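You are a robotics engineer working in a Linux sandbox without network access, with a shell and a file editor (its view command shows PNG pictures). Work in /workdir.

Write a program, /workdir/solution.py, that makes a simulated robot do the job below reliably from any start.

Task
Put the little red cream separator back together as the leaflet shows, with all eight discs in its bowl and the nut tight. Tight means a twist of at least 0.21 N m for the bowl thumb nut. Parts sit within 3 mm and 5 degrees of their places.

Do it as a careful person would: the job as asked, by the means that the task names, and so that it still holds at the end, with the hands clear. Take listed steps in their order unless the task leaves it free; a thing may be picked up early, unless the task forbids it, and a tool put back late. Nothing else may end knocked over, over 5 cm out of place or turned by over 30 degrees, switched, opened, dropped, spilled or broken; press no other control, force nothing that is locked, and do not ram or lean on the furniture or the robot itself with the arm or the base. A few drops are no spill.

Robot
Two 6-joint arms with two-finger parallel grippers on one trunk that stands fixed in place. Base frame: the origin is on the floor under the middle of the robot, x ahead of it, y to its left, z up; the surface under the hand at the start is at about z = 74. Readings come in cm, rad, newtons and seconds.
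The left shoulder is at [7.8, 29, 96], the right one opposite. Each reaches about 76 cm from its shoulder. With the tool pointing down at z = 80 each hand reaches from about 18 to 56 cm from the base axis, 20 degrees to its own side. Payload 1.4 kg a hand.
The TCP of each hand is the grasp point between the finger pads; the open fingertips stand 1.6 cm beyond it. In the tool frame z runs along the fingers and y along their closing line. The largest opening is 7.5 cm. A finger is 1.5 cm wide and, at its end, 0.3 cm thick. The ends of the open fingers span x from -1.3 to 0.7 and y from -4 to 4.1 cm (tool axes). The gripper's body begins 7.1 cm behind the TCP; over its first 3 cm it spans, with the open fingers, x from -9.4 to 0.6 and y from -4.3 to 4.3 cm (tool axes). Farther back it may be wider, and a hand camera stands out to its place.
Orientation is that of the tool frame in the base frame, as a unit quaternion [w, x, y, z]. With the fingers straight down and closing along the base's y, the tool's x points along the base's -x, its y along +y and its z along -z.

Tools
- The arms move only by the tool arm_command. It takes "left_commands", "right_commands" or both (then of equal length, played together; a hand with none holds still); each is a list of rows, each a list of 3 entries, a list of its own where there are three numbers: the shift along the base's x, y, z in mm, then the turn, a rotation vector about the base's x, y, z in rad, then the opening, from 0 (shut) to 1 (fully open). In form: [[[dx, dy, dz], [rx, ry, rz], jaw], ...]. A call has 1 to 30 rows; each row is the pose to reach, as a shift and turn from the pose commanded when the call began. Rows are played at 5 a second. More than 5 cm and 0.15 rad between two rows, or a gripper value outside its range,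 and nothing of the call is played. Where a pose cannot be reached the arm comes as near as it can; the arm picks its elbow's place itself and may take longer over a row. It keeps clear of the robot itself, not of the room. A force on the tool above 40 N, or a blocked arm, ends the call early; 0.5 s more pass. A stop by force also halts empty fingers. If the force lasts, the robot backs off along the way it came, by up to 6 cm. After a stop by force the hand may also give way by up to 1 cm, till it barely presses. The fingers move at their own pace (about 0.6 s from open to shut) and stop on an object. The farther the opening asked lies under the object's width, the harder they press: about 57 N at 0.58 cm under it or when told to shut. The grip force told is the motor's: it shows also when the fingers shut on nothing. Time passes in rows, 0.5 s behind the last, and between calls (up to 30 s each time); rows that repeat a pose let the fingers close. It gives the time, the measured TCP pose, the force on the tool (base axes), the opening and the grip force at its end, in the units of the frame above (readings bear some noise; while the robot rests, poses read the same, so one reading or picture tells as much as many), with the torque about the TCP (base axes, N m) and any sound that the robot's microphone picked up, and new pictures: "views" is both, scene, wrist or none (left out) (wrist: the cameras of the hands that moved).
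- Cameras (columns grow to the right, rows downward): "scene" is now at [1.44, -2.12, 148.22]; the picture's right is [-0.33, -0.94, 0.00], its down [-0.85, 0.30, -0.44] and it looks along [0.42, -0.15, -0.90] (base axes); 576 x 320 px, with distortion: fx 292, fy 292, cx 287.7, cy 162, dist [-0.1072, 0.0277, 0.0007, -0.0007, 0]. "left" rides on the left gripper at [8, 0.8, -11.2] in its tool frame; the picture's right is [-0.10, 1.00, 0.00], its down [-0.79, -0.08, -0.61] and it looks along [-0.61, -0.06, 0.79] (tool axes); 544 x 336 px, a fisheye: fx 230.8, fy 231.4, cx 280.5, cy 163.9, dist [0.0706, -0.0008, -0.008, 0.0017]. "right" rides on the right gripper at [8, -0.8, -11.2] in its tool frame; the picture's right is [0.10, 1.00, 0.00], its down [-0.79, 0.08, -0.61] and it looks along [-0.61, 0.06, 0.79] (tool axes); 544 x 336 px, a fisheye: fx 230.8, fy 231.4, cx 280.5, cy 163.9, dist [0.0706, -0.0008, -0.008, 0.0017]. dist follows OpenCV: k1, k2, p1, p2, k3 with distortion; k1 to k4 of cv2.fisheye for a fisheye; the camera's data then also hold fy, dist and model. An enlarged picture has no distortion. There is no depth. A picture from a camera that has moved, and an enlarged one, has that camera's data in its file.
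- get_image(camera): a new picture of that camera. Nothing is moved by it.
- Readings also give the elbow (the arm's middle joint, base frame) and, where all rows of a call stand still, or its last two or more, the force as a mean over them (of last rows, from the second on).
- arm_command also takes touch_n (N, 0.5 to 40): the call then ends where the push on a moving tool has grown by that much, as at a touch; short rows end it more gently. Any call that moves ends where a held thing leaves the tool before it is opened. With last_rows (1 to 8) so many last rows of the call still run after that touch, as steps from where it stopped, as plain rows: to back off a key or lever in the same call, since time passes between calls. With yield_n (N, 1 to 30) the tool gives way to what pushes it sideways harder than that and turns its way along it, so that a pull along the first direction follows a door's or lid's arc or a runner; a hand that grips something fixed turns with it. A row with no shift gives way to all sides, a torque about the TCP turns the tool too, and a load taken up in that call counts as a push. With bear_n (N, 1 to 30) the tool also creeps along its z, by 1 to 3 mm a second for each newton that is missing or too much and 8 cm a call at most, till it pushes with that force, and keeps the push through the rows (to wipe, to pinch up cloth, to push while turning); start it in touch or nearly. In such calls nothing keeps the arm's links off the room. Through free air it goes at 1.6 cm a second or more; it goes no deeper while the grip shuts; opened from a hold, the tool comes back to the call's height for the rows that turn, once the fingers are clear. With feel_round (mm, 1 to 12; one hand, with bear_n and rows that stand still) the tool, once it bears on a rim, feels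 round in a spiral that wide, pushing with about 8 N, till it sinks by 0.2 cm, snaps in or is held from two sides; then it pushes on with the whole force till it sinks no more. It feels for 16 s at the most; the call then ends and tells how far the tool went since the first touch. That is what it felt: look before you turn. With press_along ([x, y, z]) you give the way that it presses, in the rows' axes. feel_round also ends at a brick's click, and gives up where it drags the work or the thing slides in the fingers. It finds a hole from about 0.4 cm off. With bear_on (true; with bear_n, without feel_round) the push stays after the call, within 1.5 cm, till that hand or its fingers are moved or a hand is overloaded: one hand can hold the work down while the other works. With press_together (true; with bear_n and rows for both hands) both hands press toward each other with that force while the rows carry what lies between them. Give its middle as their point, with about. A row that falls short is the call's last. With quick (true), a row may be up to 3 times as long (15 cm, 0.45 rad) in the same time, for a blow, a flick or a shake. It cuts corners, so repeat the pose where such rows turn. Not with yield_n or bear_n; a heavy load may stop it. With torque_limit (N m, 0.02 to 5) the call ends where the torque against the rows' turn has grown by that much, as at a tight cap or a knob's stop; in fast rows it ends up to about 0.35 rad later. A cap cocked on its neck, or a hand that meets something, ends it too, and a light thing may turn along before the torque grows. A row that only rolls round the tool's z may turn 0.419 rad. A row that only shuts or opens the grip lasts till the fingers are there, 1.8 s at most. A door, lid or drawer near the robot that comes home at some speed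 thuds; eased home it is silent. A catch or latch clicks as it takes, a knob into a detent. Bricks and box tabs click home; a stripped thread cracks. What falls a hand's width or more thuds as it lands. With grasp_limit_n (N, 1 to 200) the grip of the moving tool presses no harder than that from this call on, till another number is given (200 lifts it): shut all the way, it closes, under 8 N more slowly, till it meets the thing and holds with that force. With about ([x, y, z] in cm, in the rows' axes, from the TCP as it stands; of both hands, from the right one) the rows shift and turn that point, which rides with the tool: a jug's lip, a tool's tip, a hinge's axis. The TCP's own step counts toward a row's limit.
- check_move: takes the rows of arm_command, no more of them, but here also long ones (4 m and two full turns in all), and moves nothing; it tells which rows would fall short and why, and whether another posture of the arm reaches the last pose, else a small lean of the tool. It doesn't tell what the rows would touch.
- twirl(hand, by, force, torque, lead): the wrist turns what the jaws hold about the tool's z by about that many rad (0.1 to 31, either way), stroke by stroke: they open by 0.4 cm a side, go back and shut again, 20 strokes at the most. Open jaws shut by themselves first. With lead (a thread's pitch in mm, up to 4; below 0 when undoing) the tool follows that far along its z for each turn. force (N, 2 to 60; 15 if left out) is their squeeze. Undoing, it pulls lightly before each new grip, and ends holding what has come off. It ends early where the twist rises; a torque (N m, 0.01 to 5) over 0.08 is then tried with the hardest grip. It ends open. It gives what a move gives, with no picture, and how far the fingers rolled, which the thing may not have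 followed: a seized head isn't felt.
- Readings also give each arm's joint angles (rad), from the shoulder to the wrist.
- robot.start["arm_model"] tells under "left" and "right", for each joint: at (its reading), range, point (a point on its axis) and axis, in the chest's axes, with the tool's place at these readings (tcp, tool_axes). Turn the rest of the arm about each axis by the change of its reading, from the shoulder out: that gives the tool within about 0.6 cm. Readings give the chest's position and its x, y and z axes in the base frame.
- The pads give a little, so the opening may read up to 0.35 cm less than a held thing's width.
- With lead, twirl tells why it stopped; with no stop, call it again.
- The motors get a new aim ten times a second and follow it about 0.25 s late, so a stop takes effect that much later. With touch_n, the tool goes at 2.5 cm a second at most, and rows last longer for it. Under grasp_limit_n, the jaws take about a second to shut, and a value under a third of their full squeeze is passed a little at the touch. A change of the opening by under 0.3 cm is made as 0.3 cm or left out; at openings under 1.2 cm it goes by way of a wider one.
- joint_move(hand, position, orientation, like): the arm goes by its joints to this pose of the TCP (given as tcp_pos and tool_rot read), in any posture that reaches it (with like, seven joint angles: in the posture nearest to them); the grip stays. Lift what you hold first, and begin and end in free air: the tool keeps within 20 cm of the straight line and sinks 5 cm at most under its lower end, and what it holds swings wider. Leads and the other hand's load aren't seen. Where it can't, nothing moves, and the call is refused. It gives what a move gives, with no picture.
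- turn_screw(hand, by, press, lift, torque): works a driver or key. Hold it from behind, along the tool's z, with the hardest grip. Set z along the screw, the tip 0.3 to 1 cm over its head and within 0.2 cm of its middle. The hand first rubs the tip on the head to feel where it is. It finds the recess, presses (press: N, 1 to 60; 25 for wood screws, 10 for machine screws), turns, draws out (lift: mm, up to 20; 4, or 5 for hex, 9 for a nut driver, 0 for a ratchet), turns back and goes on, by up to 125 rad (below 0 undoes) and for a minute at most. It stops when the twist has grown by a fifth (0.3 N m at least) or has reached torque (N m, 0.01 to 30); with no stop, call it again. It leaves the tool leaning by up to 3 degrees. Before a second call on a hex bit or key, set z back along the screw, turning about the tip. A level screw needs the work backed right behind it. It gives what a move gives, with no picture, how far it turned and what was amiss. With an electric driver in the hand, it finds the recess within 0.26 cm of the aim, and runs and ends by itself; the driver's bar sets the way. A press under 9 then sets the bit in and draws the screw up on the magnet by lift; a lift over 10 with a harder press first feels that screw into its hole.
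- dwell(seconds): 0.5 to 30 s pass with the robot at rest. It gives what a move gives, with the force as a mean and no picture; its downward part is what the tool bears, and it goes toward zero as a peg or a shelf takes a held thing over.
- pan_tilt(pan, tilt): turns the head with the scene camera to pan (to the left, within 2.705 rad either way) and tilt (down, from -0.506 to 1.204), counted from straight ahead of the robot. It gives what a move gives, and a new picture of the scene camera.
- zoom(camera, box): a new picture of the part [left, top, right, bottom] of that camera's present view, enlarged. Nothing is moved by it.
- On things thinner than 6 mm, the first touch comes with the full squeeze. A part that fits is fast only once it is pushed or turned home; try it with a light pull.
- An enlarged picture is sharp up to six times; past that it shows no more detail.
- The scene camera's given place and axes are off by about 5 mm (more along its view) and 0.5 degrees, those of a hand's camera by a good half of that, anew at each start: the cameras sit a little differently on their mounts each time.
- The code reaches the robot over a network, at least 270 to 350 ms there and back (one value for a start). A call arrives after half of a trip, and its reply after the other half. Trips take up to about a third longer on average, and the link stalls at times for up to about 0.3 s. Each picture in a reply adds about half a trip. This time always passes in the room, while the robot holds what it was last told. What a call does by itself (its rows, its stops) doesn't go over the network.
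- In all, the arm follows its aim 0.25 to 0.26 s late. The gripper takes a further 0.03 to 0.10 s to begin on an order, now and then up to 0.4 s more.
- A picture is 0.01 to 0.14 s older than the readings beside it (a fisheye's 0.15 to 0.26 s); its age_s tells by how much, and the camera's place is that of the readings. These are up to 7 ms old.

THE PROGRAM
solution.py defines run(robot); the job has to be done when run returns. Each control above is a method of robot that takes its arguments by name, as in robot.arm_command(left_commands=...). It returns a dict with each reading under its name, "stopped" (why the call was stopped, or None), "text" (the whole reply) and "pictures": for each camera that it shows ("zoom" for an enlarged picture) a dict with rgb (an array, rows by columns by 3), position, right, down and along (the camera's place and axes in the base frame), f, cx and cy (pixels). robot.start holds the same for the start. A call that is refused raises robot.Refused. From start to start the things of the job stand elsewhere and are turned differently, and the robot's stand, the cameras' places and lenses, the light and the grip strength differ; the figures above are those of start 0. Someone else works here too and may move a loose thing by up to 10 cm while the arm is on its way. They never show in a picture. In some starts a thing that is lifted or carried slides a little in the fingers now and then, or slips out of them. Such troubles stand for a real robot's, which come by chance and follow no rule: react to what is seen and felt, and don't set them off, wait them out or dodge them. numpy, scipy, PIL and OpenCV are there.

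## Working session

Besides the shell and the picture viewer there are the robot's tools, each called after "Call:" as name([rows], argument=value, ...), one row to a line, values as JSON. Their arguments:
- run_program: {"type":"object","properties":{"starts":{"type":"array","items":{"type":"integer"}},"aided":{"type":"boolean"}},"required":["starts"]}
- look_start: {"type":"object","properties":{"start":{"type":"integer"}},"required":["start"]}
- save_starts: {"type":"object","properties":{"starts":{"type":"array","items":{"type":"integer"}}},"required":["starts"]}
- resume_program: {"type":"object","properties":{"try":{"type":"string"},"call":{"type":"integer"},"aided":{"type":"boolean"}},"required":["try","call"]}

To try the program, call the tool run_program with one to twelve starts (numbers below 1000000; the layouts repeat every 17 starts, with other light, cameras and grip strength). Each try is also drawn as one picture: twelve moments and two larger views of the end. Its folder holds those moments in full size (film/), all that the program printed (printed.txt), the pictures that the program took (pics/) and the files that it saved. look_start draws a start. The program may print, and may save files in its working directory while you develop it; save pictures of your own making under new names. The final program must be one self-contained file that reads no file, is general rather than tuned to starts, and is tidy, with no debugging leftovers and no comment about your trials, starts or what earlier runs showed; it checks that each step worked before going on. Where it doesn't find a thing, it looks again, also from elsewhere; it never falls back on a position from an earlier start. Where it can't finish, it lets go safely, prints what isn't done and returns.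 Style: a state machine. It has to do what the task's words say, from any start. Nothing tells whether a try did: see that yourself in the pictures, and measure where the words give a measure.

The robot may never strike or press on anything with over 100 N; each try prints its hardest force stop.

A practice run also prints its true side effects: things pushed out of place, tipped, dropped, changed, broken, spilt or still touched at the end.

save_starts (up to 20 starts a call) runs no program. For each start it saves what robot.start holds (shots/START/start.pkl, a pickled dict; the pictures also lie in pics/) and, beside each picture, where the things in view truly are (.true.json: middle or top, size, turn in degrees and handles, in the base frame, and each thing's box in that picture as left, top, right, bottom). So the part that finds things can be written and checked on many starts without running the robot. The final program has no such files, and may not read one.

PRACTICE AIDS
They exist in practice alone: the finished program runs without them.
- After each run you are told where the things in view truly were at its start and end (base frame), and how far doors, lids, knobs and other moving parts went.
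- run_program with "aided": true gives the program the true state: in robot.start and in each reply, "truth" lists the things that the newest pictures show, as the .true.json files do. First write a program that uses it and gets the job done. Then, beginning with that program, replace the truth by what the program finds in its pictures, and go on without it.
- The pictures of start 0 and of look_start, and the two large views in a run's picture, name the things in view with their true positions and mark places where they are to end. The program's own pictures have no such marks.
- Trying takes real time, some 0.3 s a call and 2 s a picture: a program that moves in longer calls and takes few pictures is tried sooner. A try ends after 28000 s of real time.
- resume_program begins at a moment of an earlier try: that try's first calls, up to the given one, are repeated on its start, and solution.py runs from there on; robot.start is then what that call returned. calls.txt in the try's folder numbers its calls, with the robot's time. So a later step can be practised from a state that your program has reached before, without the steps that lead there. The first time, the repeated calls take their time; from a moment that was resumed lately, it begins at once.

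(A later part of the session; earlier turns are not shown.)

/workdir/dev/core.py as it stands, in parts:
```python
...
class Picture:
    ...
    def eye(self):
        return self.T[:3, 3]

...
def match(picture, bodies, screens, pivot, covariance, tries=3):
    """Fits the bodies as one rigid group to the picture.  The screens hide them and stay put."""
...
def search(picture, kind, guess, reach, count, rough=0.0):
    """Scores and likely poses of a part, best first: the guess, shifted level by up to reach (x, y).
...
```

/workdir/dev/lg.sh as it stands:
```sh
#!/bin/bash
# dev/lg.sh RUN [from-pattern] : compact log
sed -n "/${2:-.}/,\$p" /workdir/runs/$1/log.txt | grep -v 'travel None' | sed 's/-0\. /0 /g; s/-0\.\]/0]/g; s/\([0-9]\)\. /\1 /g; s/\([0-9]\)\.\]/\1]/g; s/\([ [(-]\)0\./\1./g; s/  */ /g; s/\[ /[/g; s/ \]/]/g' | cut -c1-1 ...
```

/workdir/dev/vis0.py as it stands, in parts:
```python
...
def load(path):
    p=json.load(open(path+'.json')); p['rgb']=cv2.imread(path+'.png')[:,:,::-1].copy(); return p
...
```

```bash
cd /workdir; cat dev/src/d_arm.py; cat dev/dbg.py; ls runs/037_start109 | grep -v '^p0' | head -40
```

```text
# ---------------------------------------------------------------- the arms

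JOINTS = [0, 1, 3, 4, 5, 6]
LEAST_BEND = 0.17       # of the elbow
FULL_OPENING = 7.5
GREATEST_LEAD = np.array([1.5, 1.5, 3.0, 0.06, 0.06, 0.06])
FAST, BRISK, SLOW = 4.0, 1.5, 0.5       # cm per row


class Slipped(Exception):
    """What the hand held has left it."""


class Blocked(Exception):
    """An arm has not got to where it was sent."""


def tool_axes(heading, tilt):
    """Fingers down and closing level; they lean forward by tilt toward the heading."""
    angles = np.stack(np.broadcast_arrays(heading, -np.asarray(tilt)), -1)
    return Rotation.from_euler("ZY", angles).as_matrix() * [-1, 1, -1]


def in_short_steps(poses):
    """All but the first of the poses, with more between those that are too far apart for one row."""
    steps = []
    for a, b in zip(poses, poses[1:]):
        twist = twist_to(a, b)
        count = 1 + int(max(np.linalg.norm(twist[:3]) / 4.8, np.linalg.norm(twist[3:]) / 0.145))
        steps += [motion(twist * (k + 1) / count, a[:3, 3]) @ a for k in range(count)]
    return steps


class Kinematics:
    """A turret, three parallel pitch joints, a side joint and a roll joint."""

    def __init__(self, model, chest):
        self.rest = np.array(model["at"])[JOINTS]
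        self.limits = np.array(model["range"])[JOINTS]
        self.points = np.array(model["point"])[JOINTS] + chest
        self.axes = unit(np.array(model["axis"])[JOINTS])
        self.tool = pose(np.array(model["tcp"]) + chest, orthonormal(model["tool_axes"]))
        turret, shoulder, elbow, pitch, side, roll = self.points
        wrist = roll + self.axes[5] * ((side - roll) @ self.axes[5])
        self.wrist = apply(inverse(self.tool), wrist)
        self.links = np.linalg.norm([elbow - shoulder, pitch - elbow, wrist - pitch], axis=1)
        self.offset = np.linalg.norm((shoulder - turret)[:2])
        self.zero, natural = self.angles(self.tool[None])[:2]
        self.signs = np.sign((natural[0] * self.axes).sum(1))

    def angles(self, T):
        """Geometric joint angles of the tool poses, their axes, and how far the elbow is stretched."""
        wrist = T[:, :3, :3] @ self.wrist + T[:, :3, 3]
        fingers = T[:, :3, 2]
        out = unit((wrist - self.points[0]) * [1, 1, 0])
        across = np.cross(UP, out)
        pitch = np.arctan2((fingers * out).sum(1), fingers[:, 2]) % (2 * np.pi)
        link = np.sin(pitch)[:, None] * out + np.cos(pitch)[:, None] * UP
        hinge = np.cross(link, across)
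        side = np.arcsin(np.clip((fingers * across).sum(1), -1, 1))
        roll = np.arctan2(-(T[:, :3, 1] * hinge).sum(1), (T[:, :3, 0] * hinge).sum(1))
        joint = wrist - self.links[2] * link
        r, z = ((joint - self.points[0]) * out).sum(1) - self.offset, joint[:, 2] - self.points[1, 2]
        upper, fore = self.links[:2]
        bend = np.arccos(np.clip((r * r + z * z - upper ** 2 - fore ** 2) / (2 * upper * fore), -1, np.cos(LEAST_BEND)))
        lift = np.arctan2(r, z) - np.arctan2(fore * np.sin(bend), upper + fore * np.cos(bend))
        angles = np.stack([np.arctan2(out[:, 1], out[:, 0]), lift, bend, pitch - lift - bend, side, roll], 1)
        axes = np.stack([np.broadcast_to(UP, out.shape), across, across, across, hinge, fingers], 1)
        return angles, axes, upper + fore - np.hypot(r, z)

    def solve(self, T):
        """Joint angles for an array of tool poses, and their least margin to a limit (rad)."""
        angles, _, slack = self.angles(T)
        q = self.rest + self.signs * (angles - self.zero)
        q[:, 5] = wrap(q[:, 5])
        margin = np.minimum(q - self.limits[:, 0], self.limits[:, 1] - q).min(1)
        return q, np.minimum(margin, slack / 6 - 0.05)

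    def clipped(self, q):
        return np.clip(q, *(self.limits + [0.015, -0.015]).T)

    def within_reach(self, T):
        """The tool poses, drawn back where the arm can't take them."""
        q, margin = self.solve(T)
        return np.where(margin[:, None, None] > 0.015, T, self.forward(self.clipped(q))[0])

    def forward(self, q):
        """Tool poses, joint axes and joint points for an array of joint angles."""
        D = np.tile(np.eye(4), (len(q), 1, 1))
        axes, points = [], []
        for axis, point, angle in zip(self.axes, self.points, (q - self.rest).T):
            axes.append(D[:, :3, :3] @ axis)
            points.append(D[:, :3, :3] @ point + D[:, :3, 3])
            R = turn(np.outer(angle, axis))
            D = D @ pose(point - R @ point, R)
        return D @ self.tool, np.stack(axes, 1), np.stack(points, 1)


class Calibration:
    """The difference between an arm's readings and its true pose.

    The state holds, six numbers each: joint offsets, sag under weight, gear errors, backlash,
    the error of the arm's mount, and a local error that fades as the arm moves on.
    """
    LOCAL = np.r_[[0.08] * 3, [0.2 * DEG] * 3]

    def __init__(self, kinematics, belief):
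        self.kinematics, self.belief = kinematics, belief
        sigma = np.r_[np.array([1.2, 1.5, 1.5, 2, 2, 2.5]) * DEG, np.array([0, 1, 1.2, 1.5, 1, 1]) * DEG,
                      [0.8 * DEG] * 6, [0.07 * DEG] * 6, [0.6] * 3, [1.0 * DEG] * 3, self.LOCAL]
        self.state = np.zeros(36)
        self.state[18:24] = -np.array([0.12, 0.04, 0.04, 0.04, 0, 0]) * DEG
        belief.renew(self, np.diag(sigma ** 2 + 1e-12))

    def correct(self, step):
        self.state += step

    def factors(self, q, direction):
        """What each group of joint errors is multiplied by, and the derivative of the tool's twist by the joints."""
        tool, axes, points = self.kinematics.forward(q)
        tcp = tool[:, None, :3, 3]
        masses = [(points[:, 1:3].mean(1), 1.2, 2), (points[:, 2:4].mean(1), 1.0, 3),
                  (points[:, 4], 0.5, 4), ((points[:, 5] + tcp[:, 0]) / 2, 1.0, 6)]
        load = sum(mass * (np.cross(UP, centre[:, None] - points) * axes).sum(2) * (np.arange(6) < carriers)
                   for centre, mass, carriers in masses) / 40
        factors = np.stack(np.broadcast_arrays(1.0, load, q - [0, 0.5, 1.5, 0.7, 1.57, 0], direction), 1)
        return factors, np.concatenate([np.cross(axes, tcp - points), axes], 2).transpose(0, 2, 1)

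    def true_poses(self, q, direction):
        bent = q + (self.factors(q, direction)[0] * self.state[:24].reshape(4, 6)).sum(1)
        poses = motion(self.state[24:30], self.kinematics.points[0]) @ self.kinematics.forward(bent)[0]
        return motion(self.state[30:], poses[:, :3, 3]) @ poses

    def rates(self, q, direction):
        """Derivative of the tool's twist by the state."""
        (factors,), (jacobian,) = self.factors(q[None], direction)
        lever = self.kinematics.forward(q[None])[0][0, :3, 3] - self.kinematics.points[0]
        return np.hstack([jacobian * factor for factor in factors] + [carried(lever), np.eye(6)])

    def travel(self, distance):
        keep = np.r_[np.ones(30), np.full(6, np.exp(-distance / 15))]
        self.state *= keep
        self.belief.renew(self, np.diag((1 - keep ** 2) * np.r_[np.zeros(30), self.LOCAL ** 2]), {self: np.diag(keep)})


class Arm:
    """Moves one arm through true poses and keeps track of what it was told and where it is."""

    def __init__(self, robot, side, belief):
        self.robot, self.side = robot, side
        self.kinematics = Kinematics(robot.start["arm_model"][side], np.array(robot.start["chest position"]))
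        self.calibration = Calibration(self.kinematics, belief)
        self.turret = self.kinematics.points[0]
        self.direction = np.zeros(6)
        self.q = None
        self.take_readings(robot.start)
        self.commanded, self.lead = self.read.copy(), np.zeros(6)
        self.jaw = 1.0
        self.lens = robot.start["pictures"][side]
        self.mount = self.told_mount = inverse(self.read) @ camera_pose(self.lens)
        self.calibrated = False

    def take_readings(self, reply):
        w, x, y, z = reply[self.side + "_tool_rot"]
        self.take_pose(pose(reply[self.side + "_tcp_pos"], Rotation.from_quat([x, y, z, w]).as_matrix()))
        self.reply, self.width, self.torque = reply, reply[self.side + "_width"], reply[self.side + "_wrist_torque"]

    def take_pose(self, read):
        q = self.kinematics.solve(read[None])[0][0]
        if self.q is not None:
            self.direction = np.clip(self.direction + (q - self.q) / 0.003, -1, 1)
            change = twist_to(self.read, read)
            self.calibration.travel(np.linalg.norm(change[:3]) + 15 * np.linalg.norm(change[3:]))
        self.read, self.q = read, q

    @property
    def tool(self):
        """The true pose of the tool, as far as it is known."""
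        return self.calibration.true_poses(self.q[None], self.direction)[0]

    @property
    def camera(self):
        return self.tool @ self.mount

    def balls(self, tools):
        """Centres, for each of the tool poses, and radii of balls that fill the hand and the wrist."""
        balls = hand_balls(self.mount)
        joints = self.kinematics.forward(self.kinematics.solve(tools)[0])[2]
        links = np.stack([joints[:, 4], joints[:, 3], (2 * joints[:, 3] + joints[:, 2]) / 3], 1)
        return np.concatenate([apply_all(tools, balls[:, :3]), links], 1), np.r_[balls[:, 3] + 0.3, [5.0] * 3]

    def camera_rates(self, pivot):
        rates = carried(pivot - self.tool[:3, 3]) @ self.calibration.rates(self.q, self.direction)
        return {self.calibration: rates}

    def look(self, points):
        """An enlarged picture of the hand camera that holds the points."""
        whole = Picture({**self.lens, "rgb": self.lens["rgb"][:8, :8]})
        whole.T = self.camera
        height, width = self.lens["rgb"].shape[:2]
        pixels = whole.project(points).clip(0, [width, height])
        half = np.clip(np.ptp(pixels, axis=0).max() / 2 + 12, 100, height / 2 - 1)
        return self.enlarged(np.clip((pixels.min(0) + pixels.max(0)) / 2, half, [width - half, height - half]), half)

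    def enlarged(self, middle, half):
        box = np.r_[np.subtract(middle, half), np.add(middle, half)].tolist()
        return self.still_picture(lambda: self.robot.zoom(camera=self.side, box=box)["pictures"]["zoom"])

    def look_round(self):
        return self.still_picture(lambda: self.robot.get_image(camera=self.side)["pictures"][self.side])

    def still_picture(self, take):
        """Takes a picture, and takes it again while the arm still swings."""
        for _ in range(5):
            data = take()
            drift = twist_to(self.read @ self.told_mount, camera_pose(data))
            if np.linalg.norm(drift[:3]) < 0.15 and np.linalg.norm(drift[3:]) < 0.45 * DEG:
                break
            self.take_readings(self.robot.dwell(seconds=0.5))
        self.take_pose(camera_pose(data) @ inverse(self.told_mount))
        picture = Picture(data)
        picture.T, picture.source = self.camera, self
        return picture

    def find_fingers(self):
        """Learns where the camera sits on the gripper from the fingertips.  Returns whether they were found."""
        tips = both_fingers(FINGERTIP, self.width)
        picture = self.look(apply(self.tool, np.concatenate(tips)))
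        picture.T = self.told_mount
        fingers = Body([(Wire(tip, 0.08), np.eye(4)) for tip in tips], np.eye(4))
        fit = match(picture, [fingers], [], np.zeros(3), spread(0.3, 0.2 * DEG), tries=5)
        if fit.support > 0.55:
            self.mount = inverse(motion(fit.twist, np.zeros(3))) @ self.told_mount
        return fit.support > 0.55

    def joints_for(self, goals, before=None):
        """The joint readings at which the tool truly has these poses, and their margins to the limits."""
        q, margin = self.kinematics.solve(goals)
        for _ in range(3):
            direction = 0.0 if before is None else np.clip(self.direction + (q - before) / 0.003, -1, 1)
            read = self.kinematics.forward(q)[0] @ inverse(self.calibration.true_poses(q, direction)) @ goals
            q, margin = self.kinematics.solve(read)
        return q, margin

    def leg(self, start, goal, straight):
        """Joint angles along a straight line or along the joints' own arcs."""
        end = self.kinematics.clipped(self.joints_for(goal[None], start)[0][0])
        first, last = self.kinematics.forward(np.array([start, end]))[0]
        twist = twist_to(first, last)
        count = 2 + int(np.linalg.norm(twist[:3]) + 20 * np.abs(end - start).max())
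        shares = np.arange(1, count + 1)[:, None] / count
        if not straight:
            return start + shares * (end - start)
        line = np.array([motion(twist * share, first[:3, 3]) @ first for share in shares])
        return self.kinematics.clipped(self.kinematics.solve(line)[0])

    def trajectory(self, legs):
        """Joint angles, one set a row, along legs of (goal, straight, cm per row), with rounded corners."""
        path, pace = [self.q], []
        for goal, straight, speed in legs:
            q = self.leg(path[-1], goal, straight)
            path.extend(q)
            pace.extend([speed] * len(q))
        path = np.array(path)
        poses = self.kinematics.forward(path)[0]
        shifts = np.linalg.norm(np.diff(poses[:, :3, 3], axis=0), axis=1)
        turns = np.linalg.norm(rotation_vector(poses[1:, :3, :3] @ poses[:-1, :3, :3].transpose(0, 2, 1)), axis=1)
        lengths = np.max([shifts, 30 * turns, 33 * np.abs(np.diff(path[:, :4], axis=0)).max(1)], 0) + 1e-6
        time = np.r_[0, np.cumsum(lengths / pace)]
        count = int(np.ceil(time[-1]))
        window = np.hanning(2 + int(np.clip(1.5 * min(max(pace), lengths.sum()) + 1, 1, 6)))[1:-1]
        moments = np.arange(2 - len(window), count + len(window)) * time[-1] / count
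        return np.stack([np.convolve(np.interp(moments, time, column), window / window.sum(), "valid")
                         for column in path.T], 1)

    def play(self, poses, opening=None, **options):
        """Sends commanded poses.  Returns why the arm stopped early, or None."""
        if opening is not None:
            self.jaw = float(np.clip(opening / FULL_OPENING, 0, 1))
        poses = in_short_steps([self.commanded] + poses)
        for first in range(0, len(poses), 30):
            line = [self.commanded] + poses[first:first + 30]
            rows = [[(10 * twist[:3]).tolist(), twist[3:].tolist(), self.jaw]
                    for T in line[1:] for twist in [twist_to(self.commanded, T)]]
            self.take_readings(self.robot.arm_command(**{self.side + "_commands": rows}, **options))
            astray = np.any(sizes(twist_to(self.read, line[-1]) - self.lead) > (1.2, 1.5, 5 * DEG))
            short = astray and "out of reach" in self.reply["text"]
            stopped = self.reply["stopped"] or ("out of reach" if short else None)
            if stopped:
                self.commanded = self.nearest_on(line) if "row's line" in stopped else self.read.copy()
                if "left the tool" in stopped:
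                    raise Slipped
                return stopped
            self.commanded = line[-1]
        return None

    def nearest_on(self, poses):
        """The pose along a line of poses that is nearest to the reading."""
        line = [motion(twist_to(a, b) * share, a[:3, 3]) @ a for a, b in zip(poses, poses[1:])
                for share in np.linspace(0, 1, 6)]
        return min(line, key=lambda T: np.linalg.norm(twist_to(T, self.read) * [1, 1, 1, 10, 10, 10]))

    def move(self, legs, opening=None, free=True, **options):
        """Follows the legs.  The commands lead by as much as the tool last trailed them in free air."""
        poses = self.kinematics.forward(self.trajectory(legs))[0]
        stopped = self.play(list(self.kinematics.within_reach(motion(self.lead, poses[:, :3, 3]) @ poses)),
                            opening, **options)
        if free and not stopped:
            self.take_lead()
        return stopped

    def take_lead(self):
        self.lead = np.clip(twist_to(self.read, self.commanded), -GREATEST_LEAD, GREATEST_LEAD)

    def settle(self, goal, tolerance, tries=3):
        """Corrects the pose by the readings until it is within the tolerance (level, upright).

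        Each correction is a hop, so that the joints' friction always acts as it does on the way down.
        """
        free_lead = self.lead
        for remaining in range(tries, -1, -1):
            self.take_lead()
            if np.any(sizes(self.lead - free_lead) > (0.9, 1.4, 3 * DEG)):
                self.lead = free_lead
                raise Blocked
            if not remaining or np.all(sizes(twist_to(self.tool, goal)) < (*tolerance, 1 * DEG)):
                return
            self.move([(raised(goal, 1.7), True, 0.7), (goal, True, 0.7)], free=False)

    def set_opening(self, opening, rows=1, **options):
        return self.play([self.commanded] * rows, opening, **options)

    def parked(self):
        """A pose at the robot's side, out of the scene camera's view of the table."""
        heading = (40 if self.side == "left" else -78) * DEG
        return pose(self.turret * [1, 1, 0] + [26 * np.cos(heading), 26 * np.sin(heading), 104],
                    tool_axes(heading, 22 * DEG))


class Head:
    """The scene camera."""

    def __init__(self, robot, belief):
        self.robot, self.belief = robot, belief
        self.view = self.camera = None

    def correct(self, step):
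        self.camera = motion(step, self.camera[:3, 3]) @ self.camera

    def camera_rates(self, pivot):
        return {self: carried(pivot - self.camera[:3, 3])}

    def aim(self, pan, tilt):
        self.view = Picture(self.robot.pan_tilt(pan=pan, tilt=tilt)["pictures"]["scene"])
        self.view.source, self.camera = self, self.view.T
        self.belief.renew(self, spread([0.5, 0.5, 0.8], 0.5 * DEG, self.camera[:3, :3]))
        return self.view

    def look(self, point, width):
        """An enlarged picture that spans this width at the point.  The head turns if it has to."""
        self.view.T = self.camera
        if not self.view.shows(self.view.project(point), 25):
            way = point - self.camera[:3, 3]
            self.aim(0.7 * np.arctan2(way[1], way[0]), 1.0)
        span = self.view.focal[0] * width / np.linalg.norm(point - self.camera[:3, 3])
        half = self.view.size * span / self.view.size[0] / 2
        middle = np.clip(self.view.project(point), half, self.view.size - half)
        reply = self.robot.zoom(camera="scene", box=np.r_[middle - half, middle + half].tolist())
        picture = Picture(reply["pictures"]["zoom"])
        picture.T, picture.source = self.camera, self
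        return picture

# ---- dev harness
import pickle, time, zlib, base64, traceback, io
np.set_printoptions(precision=2,suppress=True,linewidth=200)
class Counter:
    def __init__(s,robot,n=0): s._r=robot; s.n=n; s.start=robot.start; s.Refused=robot.Refused; s.clock=0
    def __getattr__(s,name):
        f=getattr(s._r,name)
        def g(**k):
            r=f(**k); REC.append((s.n+1,name,k,{a:b for a,b in r.items() if a!='pictures'})); s.n+=1; s.clock=r.get('clock',s.clock); s.truth=r.get('truth')
            if 'sound' in r.get('text','').lower() or 'heard' in r.get('text','').lower(): LOG.append(f"   [{s.n}] SOUND "+' | '.join(l for l in r['text'].split('\n') if 'sound' in l.lower() or 'heard' in l.lower())[:200])
            if r.get('stopped') and 'by as much as was asked' not in r['stopped']: LOG.append(f"   [{s.n}] STOP "+str(r['stopped'])[:200])
            return r
        return g
LOG=[]; REC=[]
def fmt(x):
    if isinstance(x,Fit): return 'fit(%.2f/%d %s %s)'%(x.support,x.count,x.twist[:3].round(2),(x.twist[3:]/DEG).round(1))
    if isinstance(x,np.ndarray) and x.shape==(6,): return '%s %s'%(x[:3].round(2),(x[3:]/DEG).round(1))
    if isinstance(x,(list,tuple)): return ' '.join(fmt(y) for y in x)
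    if isinstance(x,float): return '%.2f'%x
    return str(x)
TRUE_NAME={'thumb nut':'nut','float':'float','tank':'tank','plug':'plug'}
def truth_text(job,truth,what):
    if not truth or job.part is None: return ''
    if isinstance(truth,dict): truth=sum([v if isinstance(v,list) else [v] for v in truth.values()],[])
    if job.part.kind is NUT and not job.load and job.turned is not None: return ' '+' '.join('%s%s t%s y%s'%(t['name'][5:],np.array(t['centre']),t.get('tilt'),t.get('yaw')) for t in truth if isinstance(t,dict) and t.get('name') in('bowl base','bowl hood'))
    body=job.held if job.load else job.part; name=job.part.kind.name
    if what in('inspect','around','near','elsewhere','closely'):
        near=job.lost_at if job.lost_at is not None else body.middle
        return ' TRUE '+' '.join('%s t%s'%(t['centre'],t.get('tilt')) for t in truth if isinstance(t,dict) and TRUE_NAME.get(name,name) in t.get('name','') and 'centre' in t and not any(np.linalg.norm(q.middle-t['centre'])<1.6 and q.sure and q.lean<.1 and q is not job.world.parts[-1] for q in job.world.parts))
    c=[t for t in truth if isinstance(t,dict) and TRUE_NAME.get(name,name) in t.get('name','') and 'centre' in t and (name!='float' or 'chamber' not in t['name'])]
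    if not c: return ''
    t=min(c,key=lambda t:np.linalg.norm(np.array(t['centre'])-body.middle))
    return ' T%s t%s y%s'%((np.array(t['centre'])-body.middle).round(2),t.get('tilt'),t.get('yaw'))+(' z%s'%t.get('foot_top_z') if what=='verify' else '')
def note(job,*what):
    n=job.robot.n; items=[]; tail=''
    for x in what:
        if isinstance(x,Picture):
            a=x.source if isinstance(x.source,Arm) else None
            d=dict(rgb=x.rgb,T=x.T.copy(),f=x.focal,c=x.centre,lens=x.lens,k=x.k,what=what[0],parts=[(p.kind.name,p.T.copy(),p.holder is not None) for p in job.world.parts],held=(job.part.kind.name,job.held.T) if job.load else None,tool=a.tool if a else None,width=a.width if a else None)
            d['rgb']=cv2.imencode('.png',x.rgb)[1].tobytes(); d['truth']=job.robot.__dict__.get('truth')
            pickle.dump(d,open(f'p{n:04d}.pkl','wb')); tail=truth_text(job,d['truth'],what[0])
        else: items.append(fmt(x))
    a=job.arm
    if a is not None and what[0] in('descend','closed','lifted','inserted','twist'): items.append('F%s g%.0f'%(np.array(a.reply[a.side+'_force']).round(0),a.reply.get(a.side+'_grip_force',0))+(' L'+fmt(a.lead) if what[0]=='lifted' and job.part.kind is TANK else ''))
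    LOG.append(f"  [{n} {job.robot.clock:.0f}s] "+' '.join(items)+tail)
Job.note=note
def statics():
    S={'k'+k.name:k for k in KINDS}; S.update({'p'+k.name:k.pieces for k in KINDS}); S.update({'s%d'%i:s for i,s in enumerate(STEPS)}); S.update(LEAFLET=LEAFLET,PEG=PEG,BARS=BARS,SOCKET=SOCKET,ringshape=RING.shape)
    S.update({'c'+n:v for n,v in globals().items() if isinstance(v,type) and n in('Job','World','Belief','Head','Arm','Part','Body','Plan','Kinematics','Calibration','Picture','Grip','Step')}); return S
def freeze(job):
    S={id(v):k for k,v in statics().items()}; S[id(job.robot)]='robot'
    class P(pickle.Pickler):
        def persistent_id(s,o):
            if isinstance(o,Picture): return 'view' if o is job.world.head.view else 'none'
            if isinstance(o,np.ndarray) and o.dtype==np.uint8 and o.ndim==3: return 'img%d,%d'%o.shape[:2]
            return S.get(id(o))
    b=io.BytesIO(); v=job.world.head.view; pickle.dump(None if v is None else dict(position=v.T[:3,3],right=v.T[:3,0],down=v.T[:3,1],along=v.T[:3,2],f=v.focal[0],fy=v.focal[1],cx=v.centre[0],cy=v.centre[1],model=v.lens,dist=v.k),b); P(b).dump(job); return zlib.compress(b.getvalue())
def thaw(blob,robot):
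    b=io.BytesIO(zlib.decompress(blob)); v=pickle.load(b); S=statics(); S['robot']=robot; S['none']=None
    if v: S['view']=Picture({**v,'rgb':np.zeros((320,576,3),np.uint8)})
    class U(pickle.Unpickler):
        def persistent_load(s,k): return np.zeros((*map(int,k[3:].split(',')),3),np.uint8) if k.startswith('img') else S[k]
    job=U(b).load()
    if v: S['view'].source=job.world.head
    return job
_route=route
def route(world,arm,goal,load=None):
    legs=_route(world,arm,goal,load); tips=np.vstack([finger_points(arm.width)]+([load.points()] if load else [])); j=arm.trajectory(legs) if DEEP else None
    if DEEP:
        T=arm.calibration.true_poses(j,0.0); g=np.minimum(hand_clearance(world,arm,T,arm.width),clearance(world,apply_all(T,tips)))
        if g.min()<min(g[0],g[-1],1.5)-.4: LOG.append('   ROUTE gap %.1f (ends %.1f %.1f)'%(g.min(),g[0],g[-1]))
    return legs
CAP=15500; RESUME=None; STOP_AT=None; HOOK=None; DEEP=True
def last_look(job):
    if not job.robot.start.get('truth'): return
    for tilt in (.38,.5,.7):
        p=job.world.stand.position; r=job.robot.pan_tilt(pan=float(np.arctan2(p[1],p[0])),tilt=tilt); t=r.get('truth') or []
        if isinstance(t,dict): t=sum([v if isinstance(v,list) else [v] for v in t.values()],[])
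        LOG.append('END '+'; '.join('%s %s t%s y%s'%(x['name'],x['centre'],x.get('tilt'),x.get('yaw')) for x in t if isinstance(x,dict) and 'centre' in x and ('disc' not in x['name'] or level_distance(np.array(x['centre']),p)>1)))
def run(robot):
    if RESUME:
        n,name,blob=RESUME; robot=Counter(robot,n); job=thaw(base64.b64decode(blob),robot); state=getattr(job,name)
    else:
        robot=Counter(robot); job=Job(robot); state=job.survey
    t0=time.time(); end='done'
    try:
        if HOOK: state=HOOK(job,state)
        while state:
            name=state.__name__; k=len(STEPS)-len(job.steps)
            if name in('choose','insert','tighten','release','verify','grasp','align','aim','brace','reach_nut','screw','recover','back_off','look_around','inspect','hand_over'): open(f's{robot.n:04d}_{k}-{name}.bin','wb').write(freeze(job))
            if time.time()-t0>CAP: end='TIMECAP'; break
            if name=='choose' and STOP_AT is not None and k>=STOP_AT: end='stopped'; break
            if name=='approach' and job.plan: LOG.append(f"== step {k} {job.step.kind.name} {job.arm.side} cost {job.plan.cost:.1f}{' GIVE' if job.plan.target is None else '' if job.plan.to_seat else ' RELAY'} tilt {angle_between(job.plan.hold[:3,2],-UP)/DEG:.0f} at {job.part.position} lean {job.part.lean/DEG:.0f}")
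            elif name not in('choose','grasp','lift','carry','align','aim','insert','release','verify','next_step'): LOG.append('-> '+name)
            try: state=state()
            except Slipped: state=job.recover
            except (Blocked,robot.Refused) as e:
                state=job.back_off if job.steps else None
                LOG.append('   BLOCKED '+repr(e)[:200]+' '+traceback.format_exc().split(', in ')[-1].split()[0]+(' lead '+fmt(twist_to(job.arm.read,job.arm.commanded))+' | '.join(l for l in job.arm.reply['text'].split('\n') if 'reach' in l)[:200] if job.arm else ''))
            except Failure as f: end='FAILURE '+str(f); LOG.append(end); state=job.give_up(f)
            open('log.txt','w').write('\n'.join(LOG)+'\n')
        last_look(job)
    except Exception: end='CRASH '+traceback.format_exc()[-700:]
    pickle.dump((({a:b for a,b in robot.start.items() if a!='pictures'}),REC),open('rec.pkl','wb'))
    LOG.append(end); open('log.txt','w').write('\n'.join(LOG)+'\n')
    print(end,'| step',len(STEPS)-len(job.steps),'setbacks',sum('setback' in l for l in LOG),'real %.0f s'%(time.time()-t0))
calls.txt
film
film.png
log.txt
pics
printed.txt
rec.pkl
s0008_0-choose.bin
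s0013_0-choose.bin
s0015_0-grasp.bin
s0023_0-align.bin
s0025_0-aim.bin
s0026_0-insert.bin
s0028_0-release.bin
s0030_0-verify.bin
s0031_1-choose.bin
s0033_1-grasp.bin
s0039_1-align.bin
s0041_1-aim.bin
s0045_1-insert.bin
s0047_1-release.bin
s0049_1-verify.bin
s0050_2-choose.bin
s0052_2-grasp.bin
s0057_2-align.bin
s0059_2-aim.bin
s0061_2-insert.bin
s0062_2-release.bin
s0064_2-verify.bin
s0065_3-choose.bin
s0067_3-grasp.bin
s0072_3-align.bin
s0074_3-aim.bin
s0080_3-insert.bin
s0081_3-release.bin
s0083_3-verify.bin
s0084_4-choose.bin
s0087_4-grasp.bin
s0094_4-align.bin
s0096_4-aim.bin
```

```bash
cd /workdir/dev; head -20 t70.py; cat > t80.py <<'EOF'
import sys,glob,re,pickle,os
import numpy as np
from scipy.spatial.transform import Rotation as R
np.set_printoptions(precision=2,suppress=True,linewidth=200)
def T(r,side):
    w,x,y,z=r[side+'_tool_rot']; M=np.eye(4); M[:3,:3]=R.from_quat([x,y,z,w]).as_matrix(); M[:3,3]=r[side+'_tcp_pos']; return M
for run in sorted(glob.glob('../runs/03[267]_*')+glob.glob('../runs/029_*')):
    if not os.path.exists(run+'/rec.pkl'): continue
    L=open(run+'/log.txt').read().split('\n'); start,rec=pickle.load(open(run+'/rec.pkl','rb')); rec={r[0]:r for r in rec}
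    step=None
    for i,l in enumerate(L):
        m=re.match(r'== step (\d+) .* (left|right) cost ([\d.]+)( RELAY| GIVE)? tilt (\d+)',l)
        if m: step,side,cost,tilt=int(m[1]),m[2],m[3],m[5]
        if step==int(sys.argv[1]) and 'descend -0.50' in l:
            n=int(re.search(r'\[(\d+) ',l)[1]); v=next((x for x in L[i+1:i+4] if 'verify' in x),None)
            if not v: continue
            a,b,c=[T(rec[k][3],side) for k in (n,n+1,n+2)]
            d=np.linalg.inv(a)@b; e=np.linalg.inv(a)@c
            yaw=lambda M:np.degrees(R.from_matrix(M[:3,:3]@a[:3,:3].T).as_rotvec())
            head=np.degrees(np.arctan2(-a[1,0],-a[0,0]))
            print(run[8:],side[0],cost,'t'+tilt,'h%.0f'%head,a[:3,3].round(1),'open',d[:3,3],'w',rec[n+1][3][side+'_width'],'rise',(c-a)[:2,3],'|',re.sub(' +',' ',v.split('verify')[1])[7:])
EOF
python3 t80.py 13
```

```text
import re,glob,sys,subprocess,numpy as np
rows=[]
for run in sorted(glob.glob('/workdir/runs/03[26]_start*')+glob.glob('/workdir/runs/029_start*')):
    name=run.split('/')[-1]
    L=subprocess.run(['/workdir/dev/lg.sh',name],capture_output=True,text=True).stdout.splitlines()
    kind=None
    for i,l in enumerate(L):
        m=re.match(r'== step (\d+) (\w+ \w+)',l)
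        if m: kind=m.group(2)
        m=re.search(r'\[(\d+) \d+s\] descend (-?[\d.]+) \[([^\]]*)\] \[([^\]]*)\] F\[([^\]]*)\] g(\d+)',l)
        if m and kind:
            h=float(m.group(2)); o=np.array(m.group(3).split(),float)
            nxt=' | '.join(x.split('] ',1)[-1][:50] for x in L[i+1:i+8] if 'setback' in x or 'verify' in x)[:120]
            rows.append((kind,name,int(m.group(1)),h,np.hypot(*o[:2]),o[2]-h,m.group(5),nxt))
import collections
for k in sys.argv[1:]:
    R=[r for r in rows if r[0].startswith(k)]
    lat=np.array([r[4] for r in R]); dz=np.array([r[5] for r in R])
    print(k,len(R),'lat pct',np.percentile(lat,[50,90,97,99]).round(2),'dz pct',np.percentile(dz,[1,10,50,90,97,99]).round(2))
    for r in sorted(R,key=lambda r:-r[4]):
029_start34 r 2.7 t10 h-31 [ 38.5 -14.2  88.4] open [ 0.03 -0.    0.19] w 1.43 rise [0.03 0.14] | .00 [-0.04 -0.02 -0.03] [-0.2 0.2 0.2] T[-1.14 2.1 0.04] t0 y121.0 z[83.2, 88.4]
029_start35 r 10.2 t30 h-21 [48.  -6.4 87.5] open [0.14 0.07 0.35] w 1.45 rise [ 0.23 -0.06] | .00 [-0.01 -0.01 -0. ] [-0.2 0.5 0.9] T[-1.84 2.41 -0.01] t0 y123.0 z[83.2, 88.4]
029_start36 r 3.6 t10 h-27 [ 42.5 -14.4  88.5] open [ 0.   -0.05 -0.03] w 1.44 rise [0.01 0.01] | .00 [0.01 0.01 0. ] [0. 0.4 0.1] T[-0.73 1.7 0.01] t0 y120.0 z[83.2, 88.4]
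029_start38 r 4.8 t15 h-25 [ 43.6 -14.6  88.2] open [-0.04  0.17  0.14] w 1.43 rise [0.35 0.24] | .00 [0.01 0.01 0.05] [-0. 0.2 0.5] T[-1.23 2.4 -0.03] t0 y121.0 z[83.2, 88.4]
029_start41 r 3.6 t5 h90 [ 41.3 -20.   88.7] open [-0.09 -0.14  0.  ] w 1.5 rise [0.33 0.03] | .00 [0.02 0.05 0.01] [-0.1 -0.1 3. ] T[-2.22 2.48 0. ] t0 y123.0 z[83.2, 88.4]
029_start42 r 4.2 t10 h-39 [ 37.4 -18.7  88.3] open [0.04 0.11 0.33] w 1.4 rise [-0.02  0.15] | .00 [-0.09 -0. 0.02] [ 0.4 0.4 -3.5] T[-2.08 1.8 -0.02] t0 y118.0 z[83.2, 88.4]
029_start43 r 3.3 t10 h88 [ 36.2 -20.5  88.4] open [-0.03  0.02 -0.03] w 1.42 rise [ 0.2  -0.04] | .00 [ 0.03 0.01 -0.01] [ 0.1 -0. 1.4] T[-1.17 3.96 0.01] t0 y122.0 z[83.2, 88.4]
029_start47 r 1.1 t15 h2 [45.2 -9.9 88.4] open [ 0.   -0.03 -0.03] w 1.46 rise [0.1  0.18] | .00 [-0.03 0.02 0.02] [0.2 0.2 0.3] T[-1.63 2.79 -0. ] t0 y120.0 z[83.2, 88.4]
029_start50 r 6.8 t20 h-32 [48.3 -8.6 89. ] open [ 0.01 -0.01 -0.  ] w 1.43 rise [0.21 0.1 ] | .00 [-0.01 -0. 0.04] [0.1 0.2 0.3] T[-0.6 3.17 -0.04] t0 y121.0 z[83.2, 88.4]
032_start69 r 10.3 t30 h-19 [48.4 -6.5 87.5] open [0.15 0.09 0.4 ] w 1.4 rise [ 0.16 -0.01] | .00 [0.01 0.06 0.01] [-0.1 0.3 -0.3]
032_start70 r 3.7 t10 h-26 [ 42.5 -14.5  88.4] open [ 0.04 -0.04 -0.04] w 1.43 rise [ 0.04 -0.05] | .00 [-0.06 -0.02 -0.04] [0.1 0.3 0.3]
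032_start71 r 3.5 t5 h89 [ 35.1 -18.2  88.2] open [ 0.04 -0.07  0.24] w 1.51 rise [ 0.17 -0.05] | .00 [-0.02 -0.01 0.07] [-0.3 -0. 3.3]
032_start74 r 4.6 t0 h-86 [ 41.4 -19.8  88.3] open [0.07 0.08 0.23] w 1.44 rise [0.12 0.04] | .00 [-0. 0.05 0.03] [ 0.7 0.1 -0.1]
032_start75 r 3.8 t5 h90 [ 41.2 -20.1  88.9] open [-0.06 -0.16 -0.  ] w 1.48 rise [ 0.2  -0.06] | .00 [-0.07 0.01 -0.01] [-0.1 -0. 2.2]
032_start76 r 4.0 t10 h-37 [ 37.5 -18.8  88.4] open [-0.06  0.18  0.24] w 1.42 rise [0.26 0.19] | .00 [-0. 0.04 0.03] [ 0.2 0.2 -0.2]
032_start79 r 7.4 t30 h-26 [47.2 -4.4 89.8] open [ 0.05  0.01 -0.04] w 1.46 rise [1.48 1.07] | .00 [-0.03 0.05 0.06] [ 0.1 -0. -0. ]
032_start81 r 3.6 t15 h-27 [42.7 -9.  88.3] open [-0.   -0.07 -0.  ] w 1.43 rise [ 0.07 -0.05] | .00 [-0.05 -0.01 -0.04] [0.1 0.6 0.4]
032_start82 r 5.5 t15 h-37 [ 47.8 -18.4  88.6] open [-0.02 -0.    0.03] w 1.41 rise [ 0.17 -0.03] | .00 [-0. 0.03 -0.03] [ 0.3 0.3 -0.2]
032_start84 r 4.9 t25 h-33 [48.4 -8.7 88.7] open [ 0.23 -0.12  0.42] w 1.43 rise [ 0.14 -0.17] | .00 [-0.04 0.03 0.03] [0.1 0.2 0.2]
036_start100 r 4.3 t5 h87 [ 40.9 -22.   88.2] open [ 0.01 -0.09  0.31] w 1.45 rise [0.14 0.05] |  [-0.04 0.03 0.03] [-0.2 -0. 0.1]
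036_start101 r 4.9 t25 h-34 [48.3 -8.6 88.5] open [-0.03  0.06 -0.02] w 1.46 rise [ 0.17 -0.04] |  [-0.02 0.05 0. ] [0.1 0.2 0.3]
036_start85 r 2.8 t10 h-33 [ 38.5 -14.   88.3] open [ 0.07 -0.04  0.35] w 1.46 rise [0.08 0.04] |  [0.02 0. 0. ] [-0.4 0.5 0.1]
036_start86 r 13.7 t30 h-22 [48.2 -6.6 87.7] open [-0.02  0.16  0.07] w 1.46 rise [ 0.31 -0.11] |  [0.01 0.02 0. ] [-0.2 0.4 -0. ]
036_start88 r 3.4 t5 h89 [ 35.2 -18.1  88.2] open [ 0.02  0.03 -0.04] w 1.52 rise [ 0.06 -0.04] |  [ 0.03 -0. 0.05] [-0.2 0.2 2.1]
036_start89 r 5.1 t20 h-36 [ 42.9 -14.   88.3] open [0.1  0.07 0.27] w 1.42 rise [0.22 0.12] |  [-0.02 0.06 0.02] [0.3 0.1 0.3]
036_start90 r 3.8 t15 h-30 [ 42.3 -14.6  88.2] open [-0.01  0.02  0.08] w 1.52 rise [0.25 0.05] |  [-0.04 0.04 -0.05] [0.1 0.2 0. ]
036_start92 r 3.8 t5 h89 [ 41.4 -20.1  88.7] open [0.   0.01 0.33] w 1.4 rise [ 0.14 -0.02] |  [ 0.03 -0.01 0.07] [-0.3 0. 0.4]
036_start94 r 3.5 t5 h88 [ 36.2 -20.6  88.4] open [-0.01  0.05 -0.04] w 1.44 rise [ 0.04 -0.16] |  [-0.01 0.01 0.05] [-0.2 0. 1.8]
036_start95 r 3.3 t5 h-36 [ 38.  -18.4  88.5] open [-0.01  0.22  0.02] w 1.43 rise [0.31 0.28] |  [0.03 0.04 0.07] [0.1 0.1 0.4]
036_start97 r 3.4 t10 h-36 [ 37.8 -13.6  88.3] open [ 0.02 -0.03 -0.04] w 1.42 rise [ 0.06 -0.02] |  [-0.01 0.02 0. ] [0.2 0.4 0.3]
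036_start99 r 5.2 t15 h-35 [ 48.  -18.5  88.6] open [ 0.12  0.01 -0.04] w 1.43 rise [0.01 0.09] |  [-0.05 0.03 -0.01] [0.1 0.2 0.2]
037_start102 r 2.8 t10 h-31 [ 38.6 -14.2  88.4] open [-0.06  0.15  0.1 ] w 1.43 rise [0.19 0.17] |  [-0.03 0.03 0. ] [-0.1 0.4 0.4]
037_start103 r 9.7 t30 h-23 [47.8 -6.5 87.9] open [-0.07  0.14  0.11] w 1.48 rise [0.52 0.05] |  [-0.04 0.01 0.01] [-0.1 0.3 1.3]
037_start104 r 3.5 t10 h-25 [ 42.6 -14.6  88.6] open [ 0.05 -0.01 -0.05] w 1.5 rise [0.01 0.01] |  [-0.04 -0.06 -0.02] [-0.1 0.3 0.2]
037_start105 r 3.5 t5 h89 [ 35.2 -18.2  88.2] open [ 0.02 -0.03  0.45] w 1.43 rise [0.26 0.07] |  [ 0.04 -0.01 0.05] [-0.3 -0. 2.7]
037_start108 r 4.5 t10 h89 [ 41.3 -20.4  88.4] open [ 0.01  0.05 -0.03] w 1.45 rise [ 0.09 -0.12] |  [ 0.02 -0.03 0.04] [-0.1 0.1 0. ]
037_start109 r 3.7 t5 h89 [ 41.3 -20.2  88.4] open [-0.03 -0.03  0.43] w 1.44 rise [0.15 0.04] |  [-0.01 0.03 0.03] [-0.1 0.1 3.3]
037_start110 r 3.8 t10 h-37 [ 37.5 -18.8  88.2] open [-0.1   0.2   0.05] w 1.41 rise [0.26 0.05] |  [0.05 0.04 0.01] [0.2 0. 0.4]
037_start111 r 3.4 t10 h88 [ 36.1 -20.6  88.3] open [-0.03  0.02 -0.03] w 1.42 rise [ 0.16 -0.02] |  [-0.06 -0.03 0.03] [0.1 0. 1.1]
037_start113 r 7.0 t30 h-30 [47.4 -4.2 88.8] open [-0.04 -0.11  0.  ] w 1.46 rise [ 0.12 -0.09] |  [0. 0.02 0.04] [ 0.1 -0. 0.3]
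037_start115 r 3.7 t15 h-27 [42.8 -9.1 88.3] open [-0.   -0.06 -0.03] w 1.42 rise [0.12 0.01] |  [-0.06 -0.01 -0.05] [0. 0.6 0.2]
037_start116 r 5.5 t15 h-35 [ 47.9 -18.4  88.6] open [-0.08  0.03  0.04] w 1.42 rise [ 0.22 -0.12] |  [-0.03 -0.03 0.01] [0.2 0.1 0.4]
037_start118 r 4.9 t25 h-34 [48.4 -8.8 89. ] open [-0.04 -0.05 -0.04] w 1.44 rise [ 0.19 -0.01] |  [-0.03 0.01 -0.02] [0.2 0.1 0.2]
```

```bash
cd /workdir; for r in 029_start41 029_start43 029_start42 029_start35; do dev/lg.sh $r '== step 13' | sed '/== step 14/q' | grep -v 'room\|tower'; done
```

```text
== step 13 skim milk spout right cost 3.6 tilt 5 at [34.02 -34.95 74.9]
 [251 682s] approach fit(.83/519 [-.23 -.1 -.05] [.2 0 -.2]) T[-.48 -3.11 0] t0 y-90.0
 [253 687s] descend [.04 .01 .02] [-.1 -.1 -.1] F[0 1 1] g0
 [253 687s] at grip [.04 .01 .02] [-.1 -.1 -.1]
 [254 689s] closed .49 F[-2 1 0] g34
 [255 691s] lifted .49 F[0 0 -2] g34
 [258 702s] measure fit(.76/406 [-.06 .24 -.06] [.2 -.6 .5]) T[-2.21 2.56 -.11] t0 y123.0
 [260 706s] measure fit(.80/387 [-.01 0 .01] [0 0 0]) T[-2.23 2.51 -.01] t0 y123.0
 [261 710s] aim .15 .50 [-.03 0 -.12] [-.1 .1 -.2]
 [262 712s] descend -.50 [.03 -.02 -.02] [-.1 -.1 0] F[1 0 4] g34
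 [265 717s] verify .84 .00 [.02 .05 .01] [-.1 -.1 3] T[-2.22 2.48 0] t0 y123.0 z[83.2, 88.4]
== step 14 cream spout right cost .4 tilt 10 at [46.02 -35 74.89]
== step 13 skim milk spout right cost 3.3 tilt 10 at [27.95 -36.29 74.9]
 [396 1108s] approach fit(.88/521 [.08 -.09 .09] [-.5 -.1 -1.1]) T[.55 -1.68 0] t0 y-90.0
 [398 1112s] descend [0 -.01 -.01] [-.1 -.1 .1] F[0 1 1] g0
 [398 1112s] at grip [0 -.01 -.01] [-.1 -.1 .1]
 [399 1114s] closed .52 F[-1 0 1] g37
 [400 1117s] lifted .52 F[0 0 -2] g36
 [403 1128s] measure fit(.84/426 [-.04 .15 0] [-.3 -1.1 .4]) T[-1.13 4.06 -.11] t1 y121.0
 [405 1133s] measure fit(.82/362 [0 0 0] [0 0 0]) T[-1.18 3.94 -.04] t1 y122.0
 [408 1142s] aim .04 1.07 [.02 -.07 .09] [-.1 -.2 0]
 [409 1144s] descend -.50 [.04 .06 .04] [.1 .2 0] F[2 1 6] g37
 [412 1150s] verify .86 .00 [.03 .01 -.01] [.1 0 1.4] T[-1.17 3.96 .01] t0 y122.0 z[83.2, 88.4]
== step 14 cream spout right cost .4 tilt 10 at [40 -36.45 74.9]
== step 13 skim milk spout right cost 4.2 tilt 10 at [29.23 -29.32 74.89]
 [360 1040s] approach fit(.74/535 [-.01 -.04 .01] [-.3 -.1 -1]) T[-.73 -3.86 .01] t0 y-88.0
 [362 1044s] descend [.02 .05 .02] [.2 -.2 -.3] F[2 1 1] g0
 [362 1044s] at grip [.02 .05 .02] [.2 -.2 -.3]
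 [363 1046s] closed .60 F[1 0 2] g40
 [364 1049s] lifted .60 F[1 0 -2] g40
 [367 1057s] measure fit(.63/443 [.15 -.18 -.03] [.8 -.9 -.5]) T[-2.03 1.88 -.06] t1 y118.0
 [369 1062s] measure fit(.65/382 [-.04 0 .02] [.2 .2 -.2]) T[-2.12 1.79 -.05] t0 y118.0
 [372 1070s] aim .23 .75 [.05 .09 -.07] [.1 0 -.1]
 [373 1072s] descend -.50 [-.06 .01 .08] [-.2 0 .1] F[1 -1 4] g41
 [376 1078s] verify .82 .00 [-.09 0 .02] [.4 .4 -3.5] T[-2.08 1.8 -.02] t0 y118.0 z[83.2, 88.4]
== step 14 cream spout right cost .4 tilt 15 at [41.17 -28.88 74.9]
== step 13 skim milk spout right cost 8.3 tilt 30 at [37.57 -15.85 74.9]
 BLOCKED Blocked() travel lead [0 0 0] [0 0 0]right hand out of reach, approached as far as the arm can: row 24 (row 24: joint 4 at its end (1 is at the shoulder); short by .7 cm and .052 ra
-> back_off
 [455 1232s] setback can't be reached
== step 13 skim milk spout right cost 10.2 tilt 30 at [37.57 -15.85 74.9]
 [460 1241s] approach fit(.68/506 [0 -.4 .69] [-.7 1.1 -.9]) T[-.13 -3.21 0] t0 y-90.0
 [463 1248s] descend [.14 -.04 -.02] [-.1 -.4 .1] F[0 0 1] g0
 [464 1250s] at grip [.03 -.06 -.08] [-.2 -.2 0]
 [465 1253s] closed .55 F[-2 -1 1] g32
 [466 1255s] lifted .55 F[-1 1 -1] g32
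 BLOCKED Blocked() travel lead [0 0 0] [0 0 0]right hand out of reach, approached as far as the arm can: row 21 (row 21: joint 4 at its end (1 is at the shoulder); short by .4 cm and .07 rad
-> back_off
 [467 1262s] setback can't be reached
 [470 1269s] measure fit(.60/379 [-.08 .01 .09] [0 -.8 .7]) T[-1.99 2.44 -.03] t0 y124.0
 [472 1274s] measure fit(.62/316 [-.01 -.02 -.01] [.1 .2 .4]) T[-1.79 2.44 -.02] t1 y123.0
 [474 1280s] aim .16 .57 [.01 0 .07] [-.2 0 .1]
 [475 1282s] descend -.50 [-.02 -.01 .13] [0 -.1 0] F[2 2 4] g32
 [478 1288s] verify .74 .00 [-.01 -.01 0] [-.2 .5 .9] T[-1.84 2.41 -.01] t0 y123.0 z[83.2, 88.4]
== step 14 cream spout right cost 1.9 tilt 30 at [49.67 -15.64 74.9]
```

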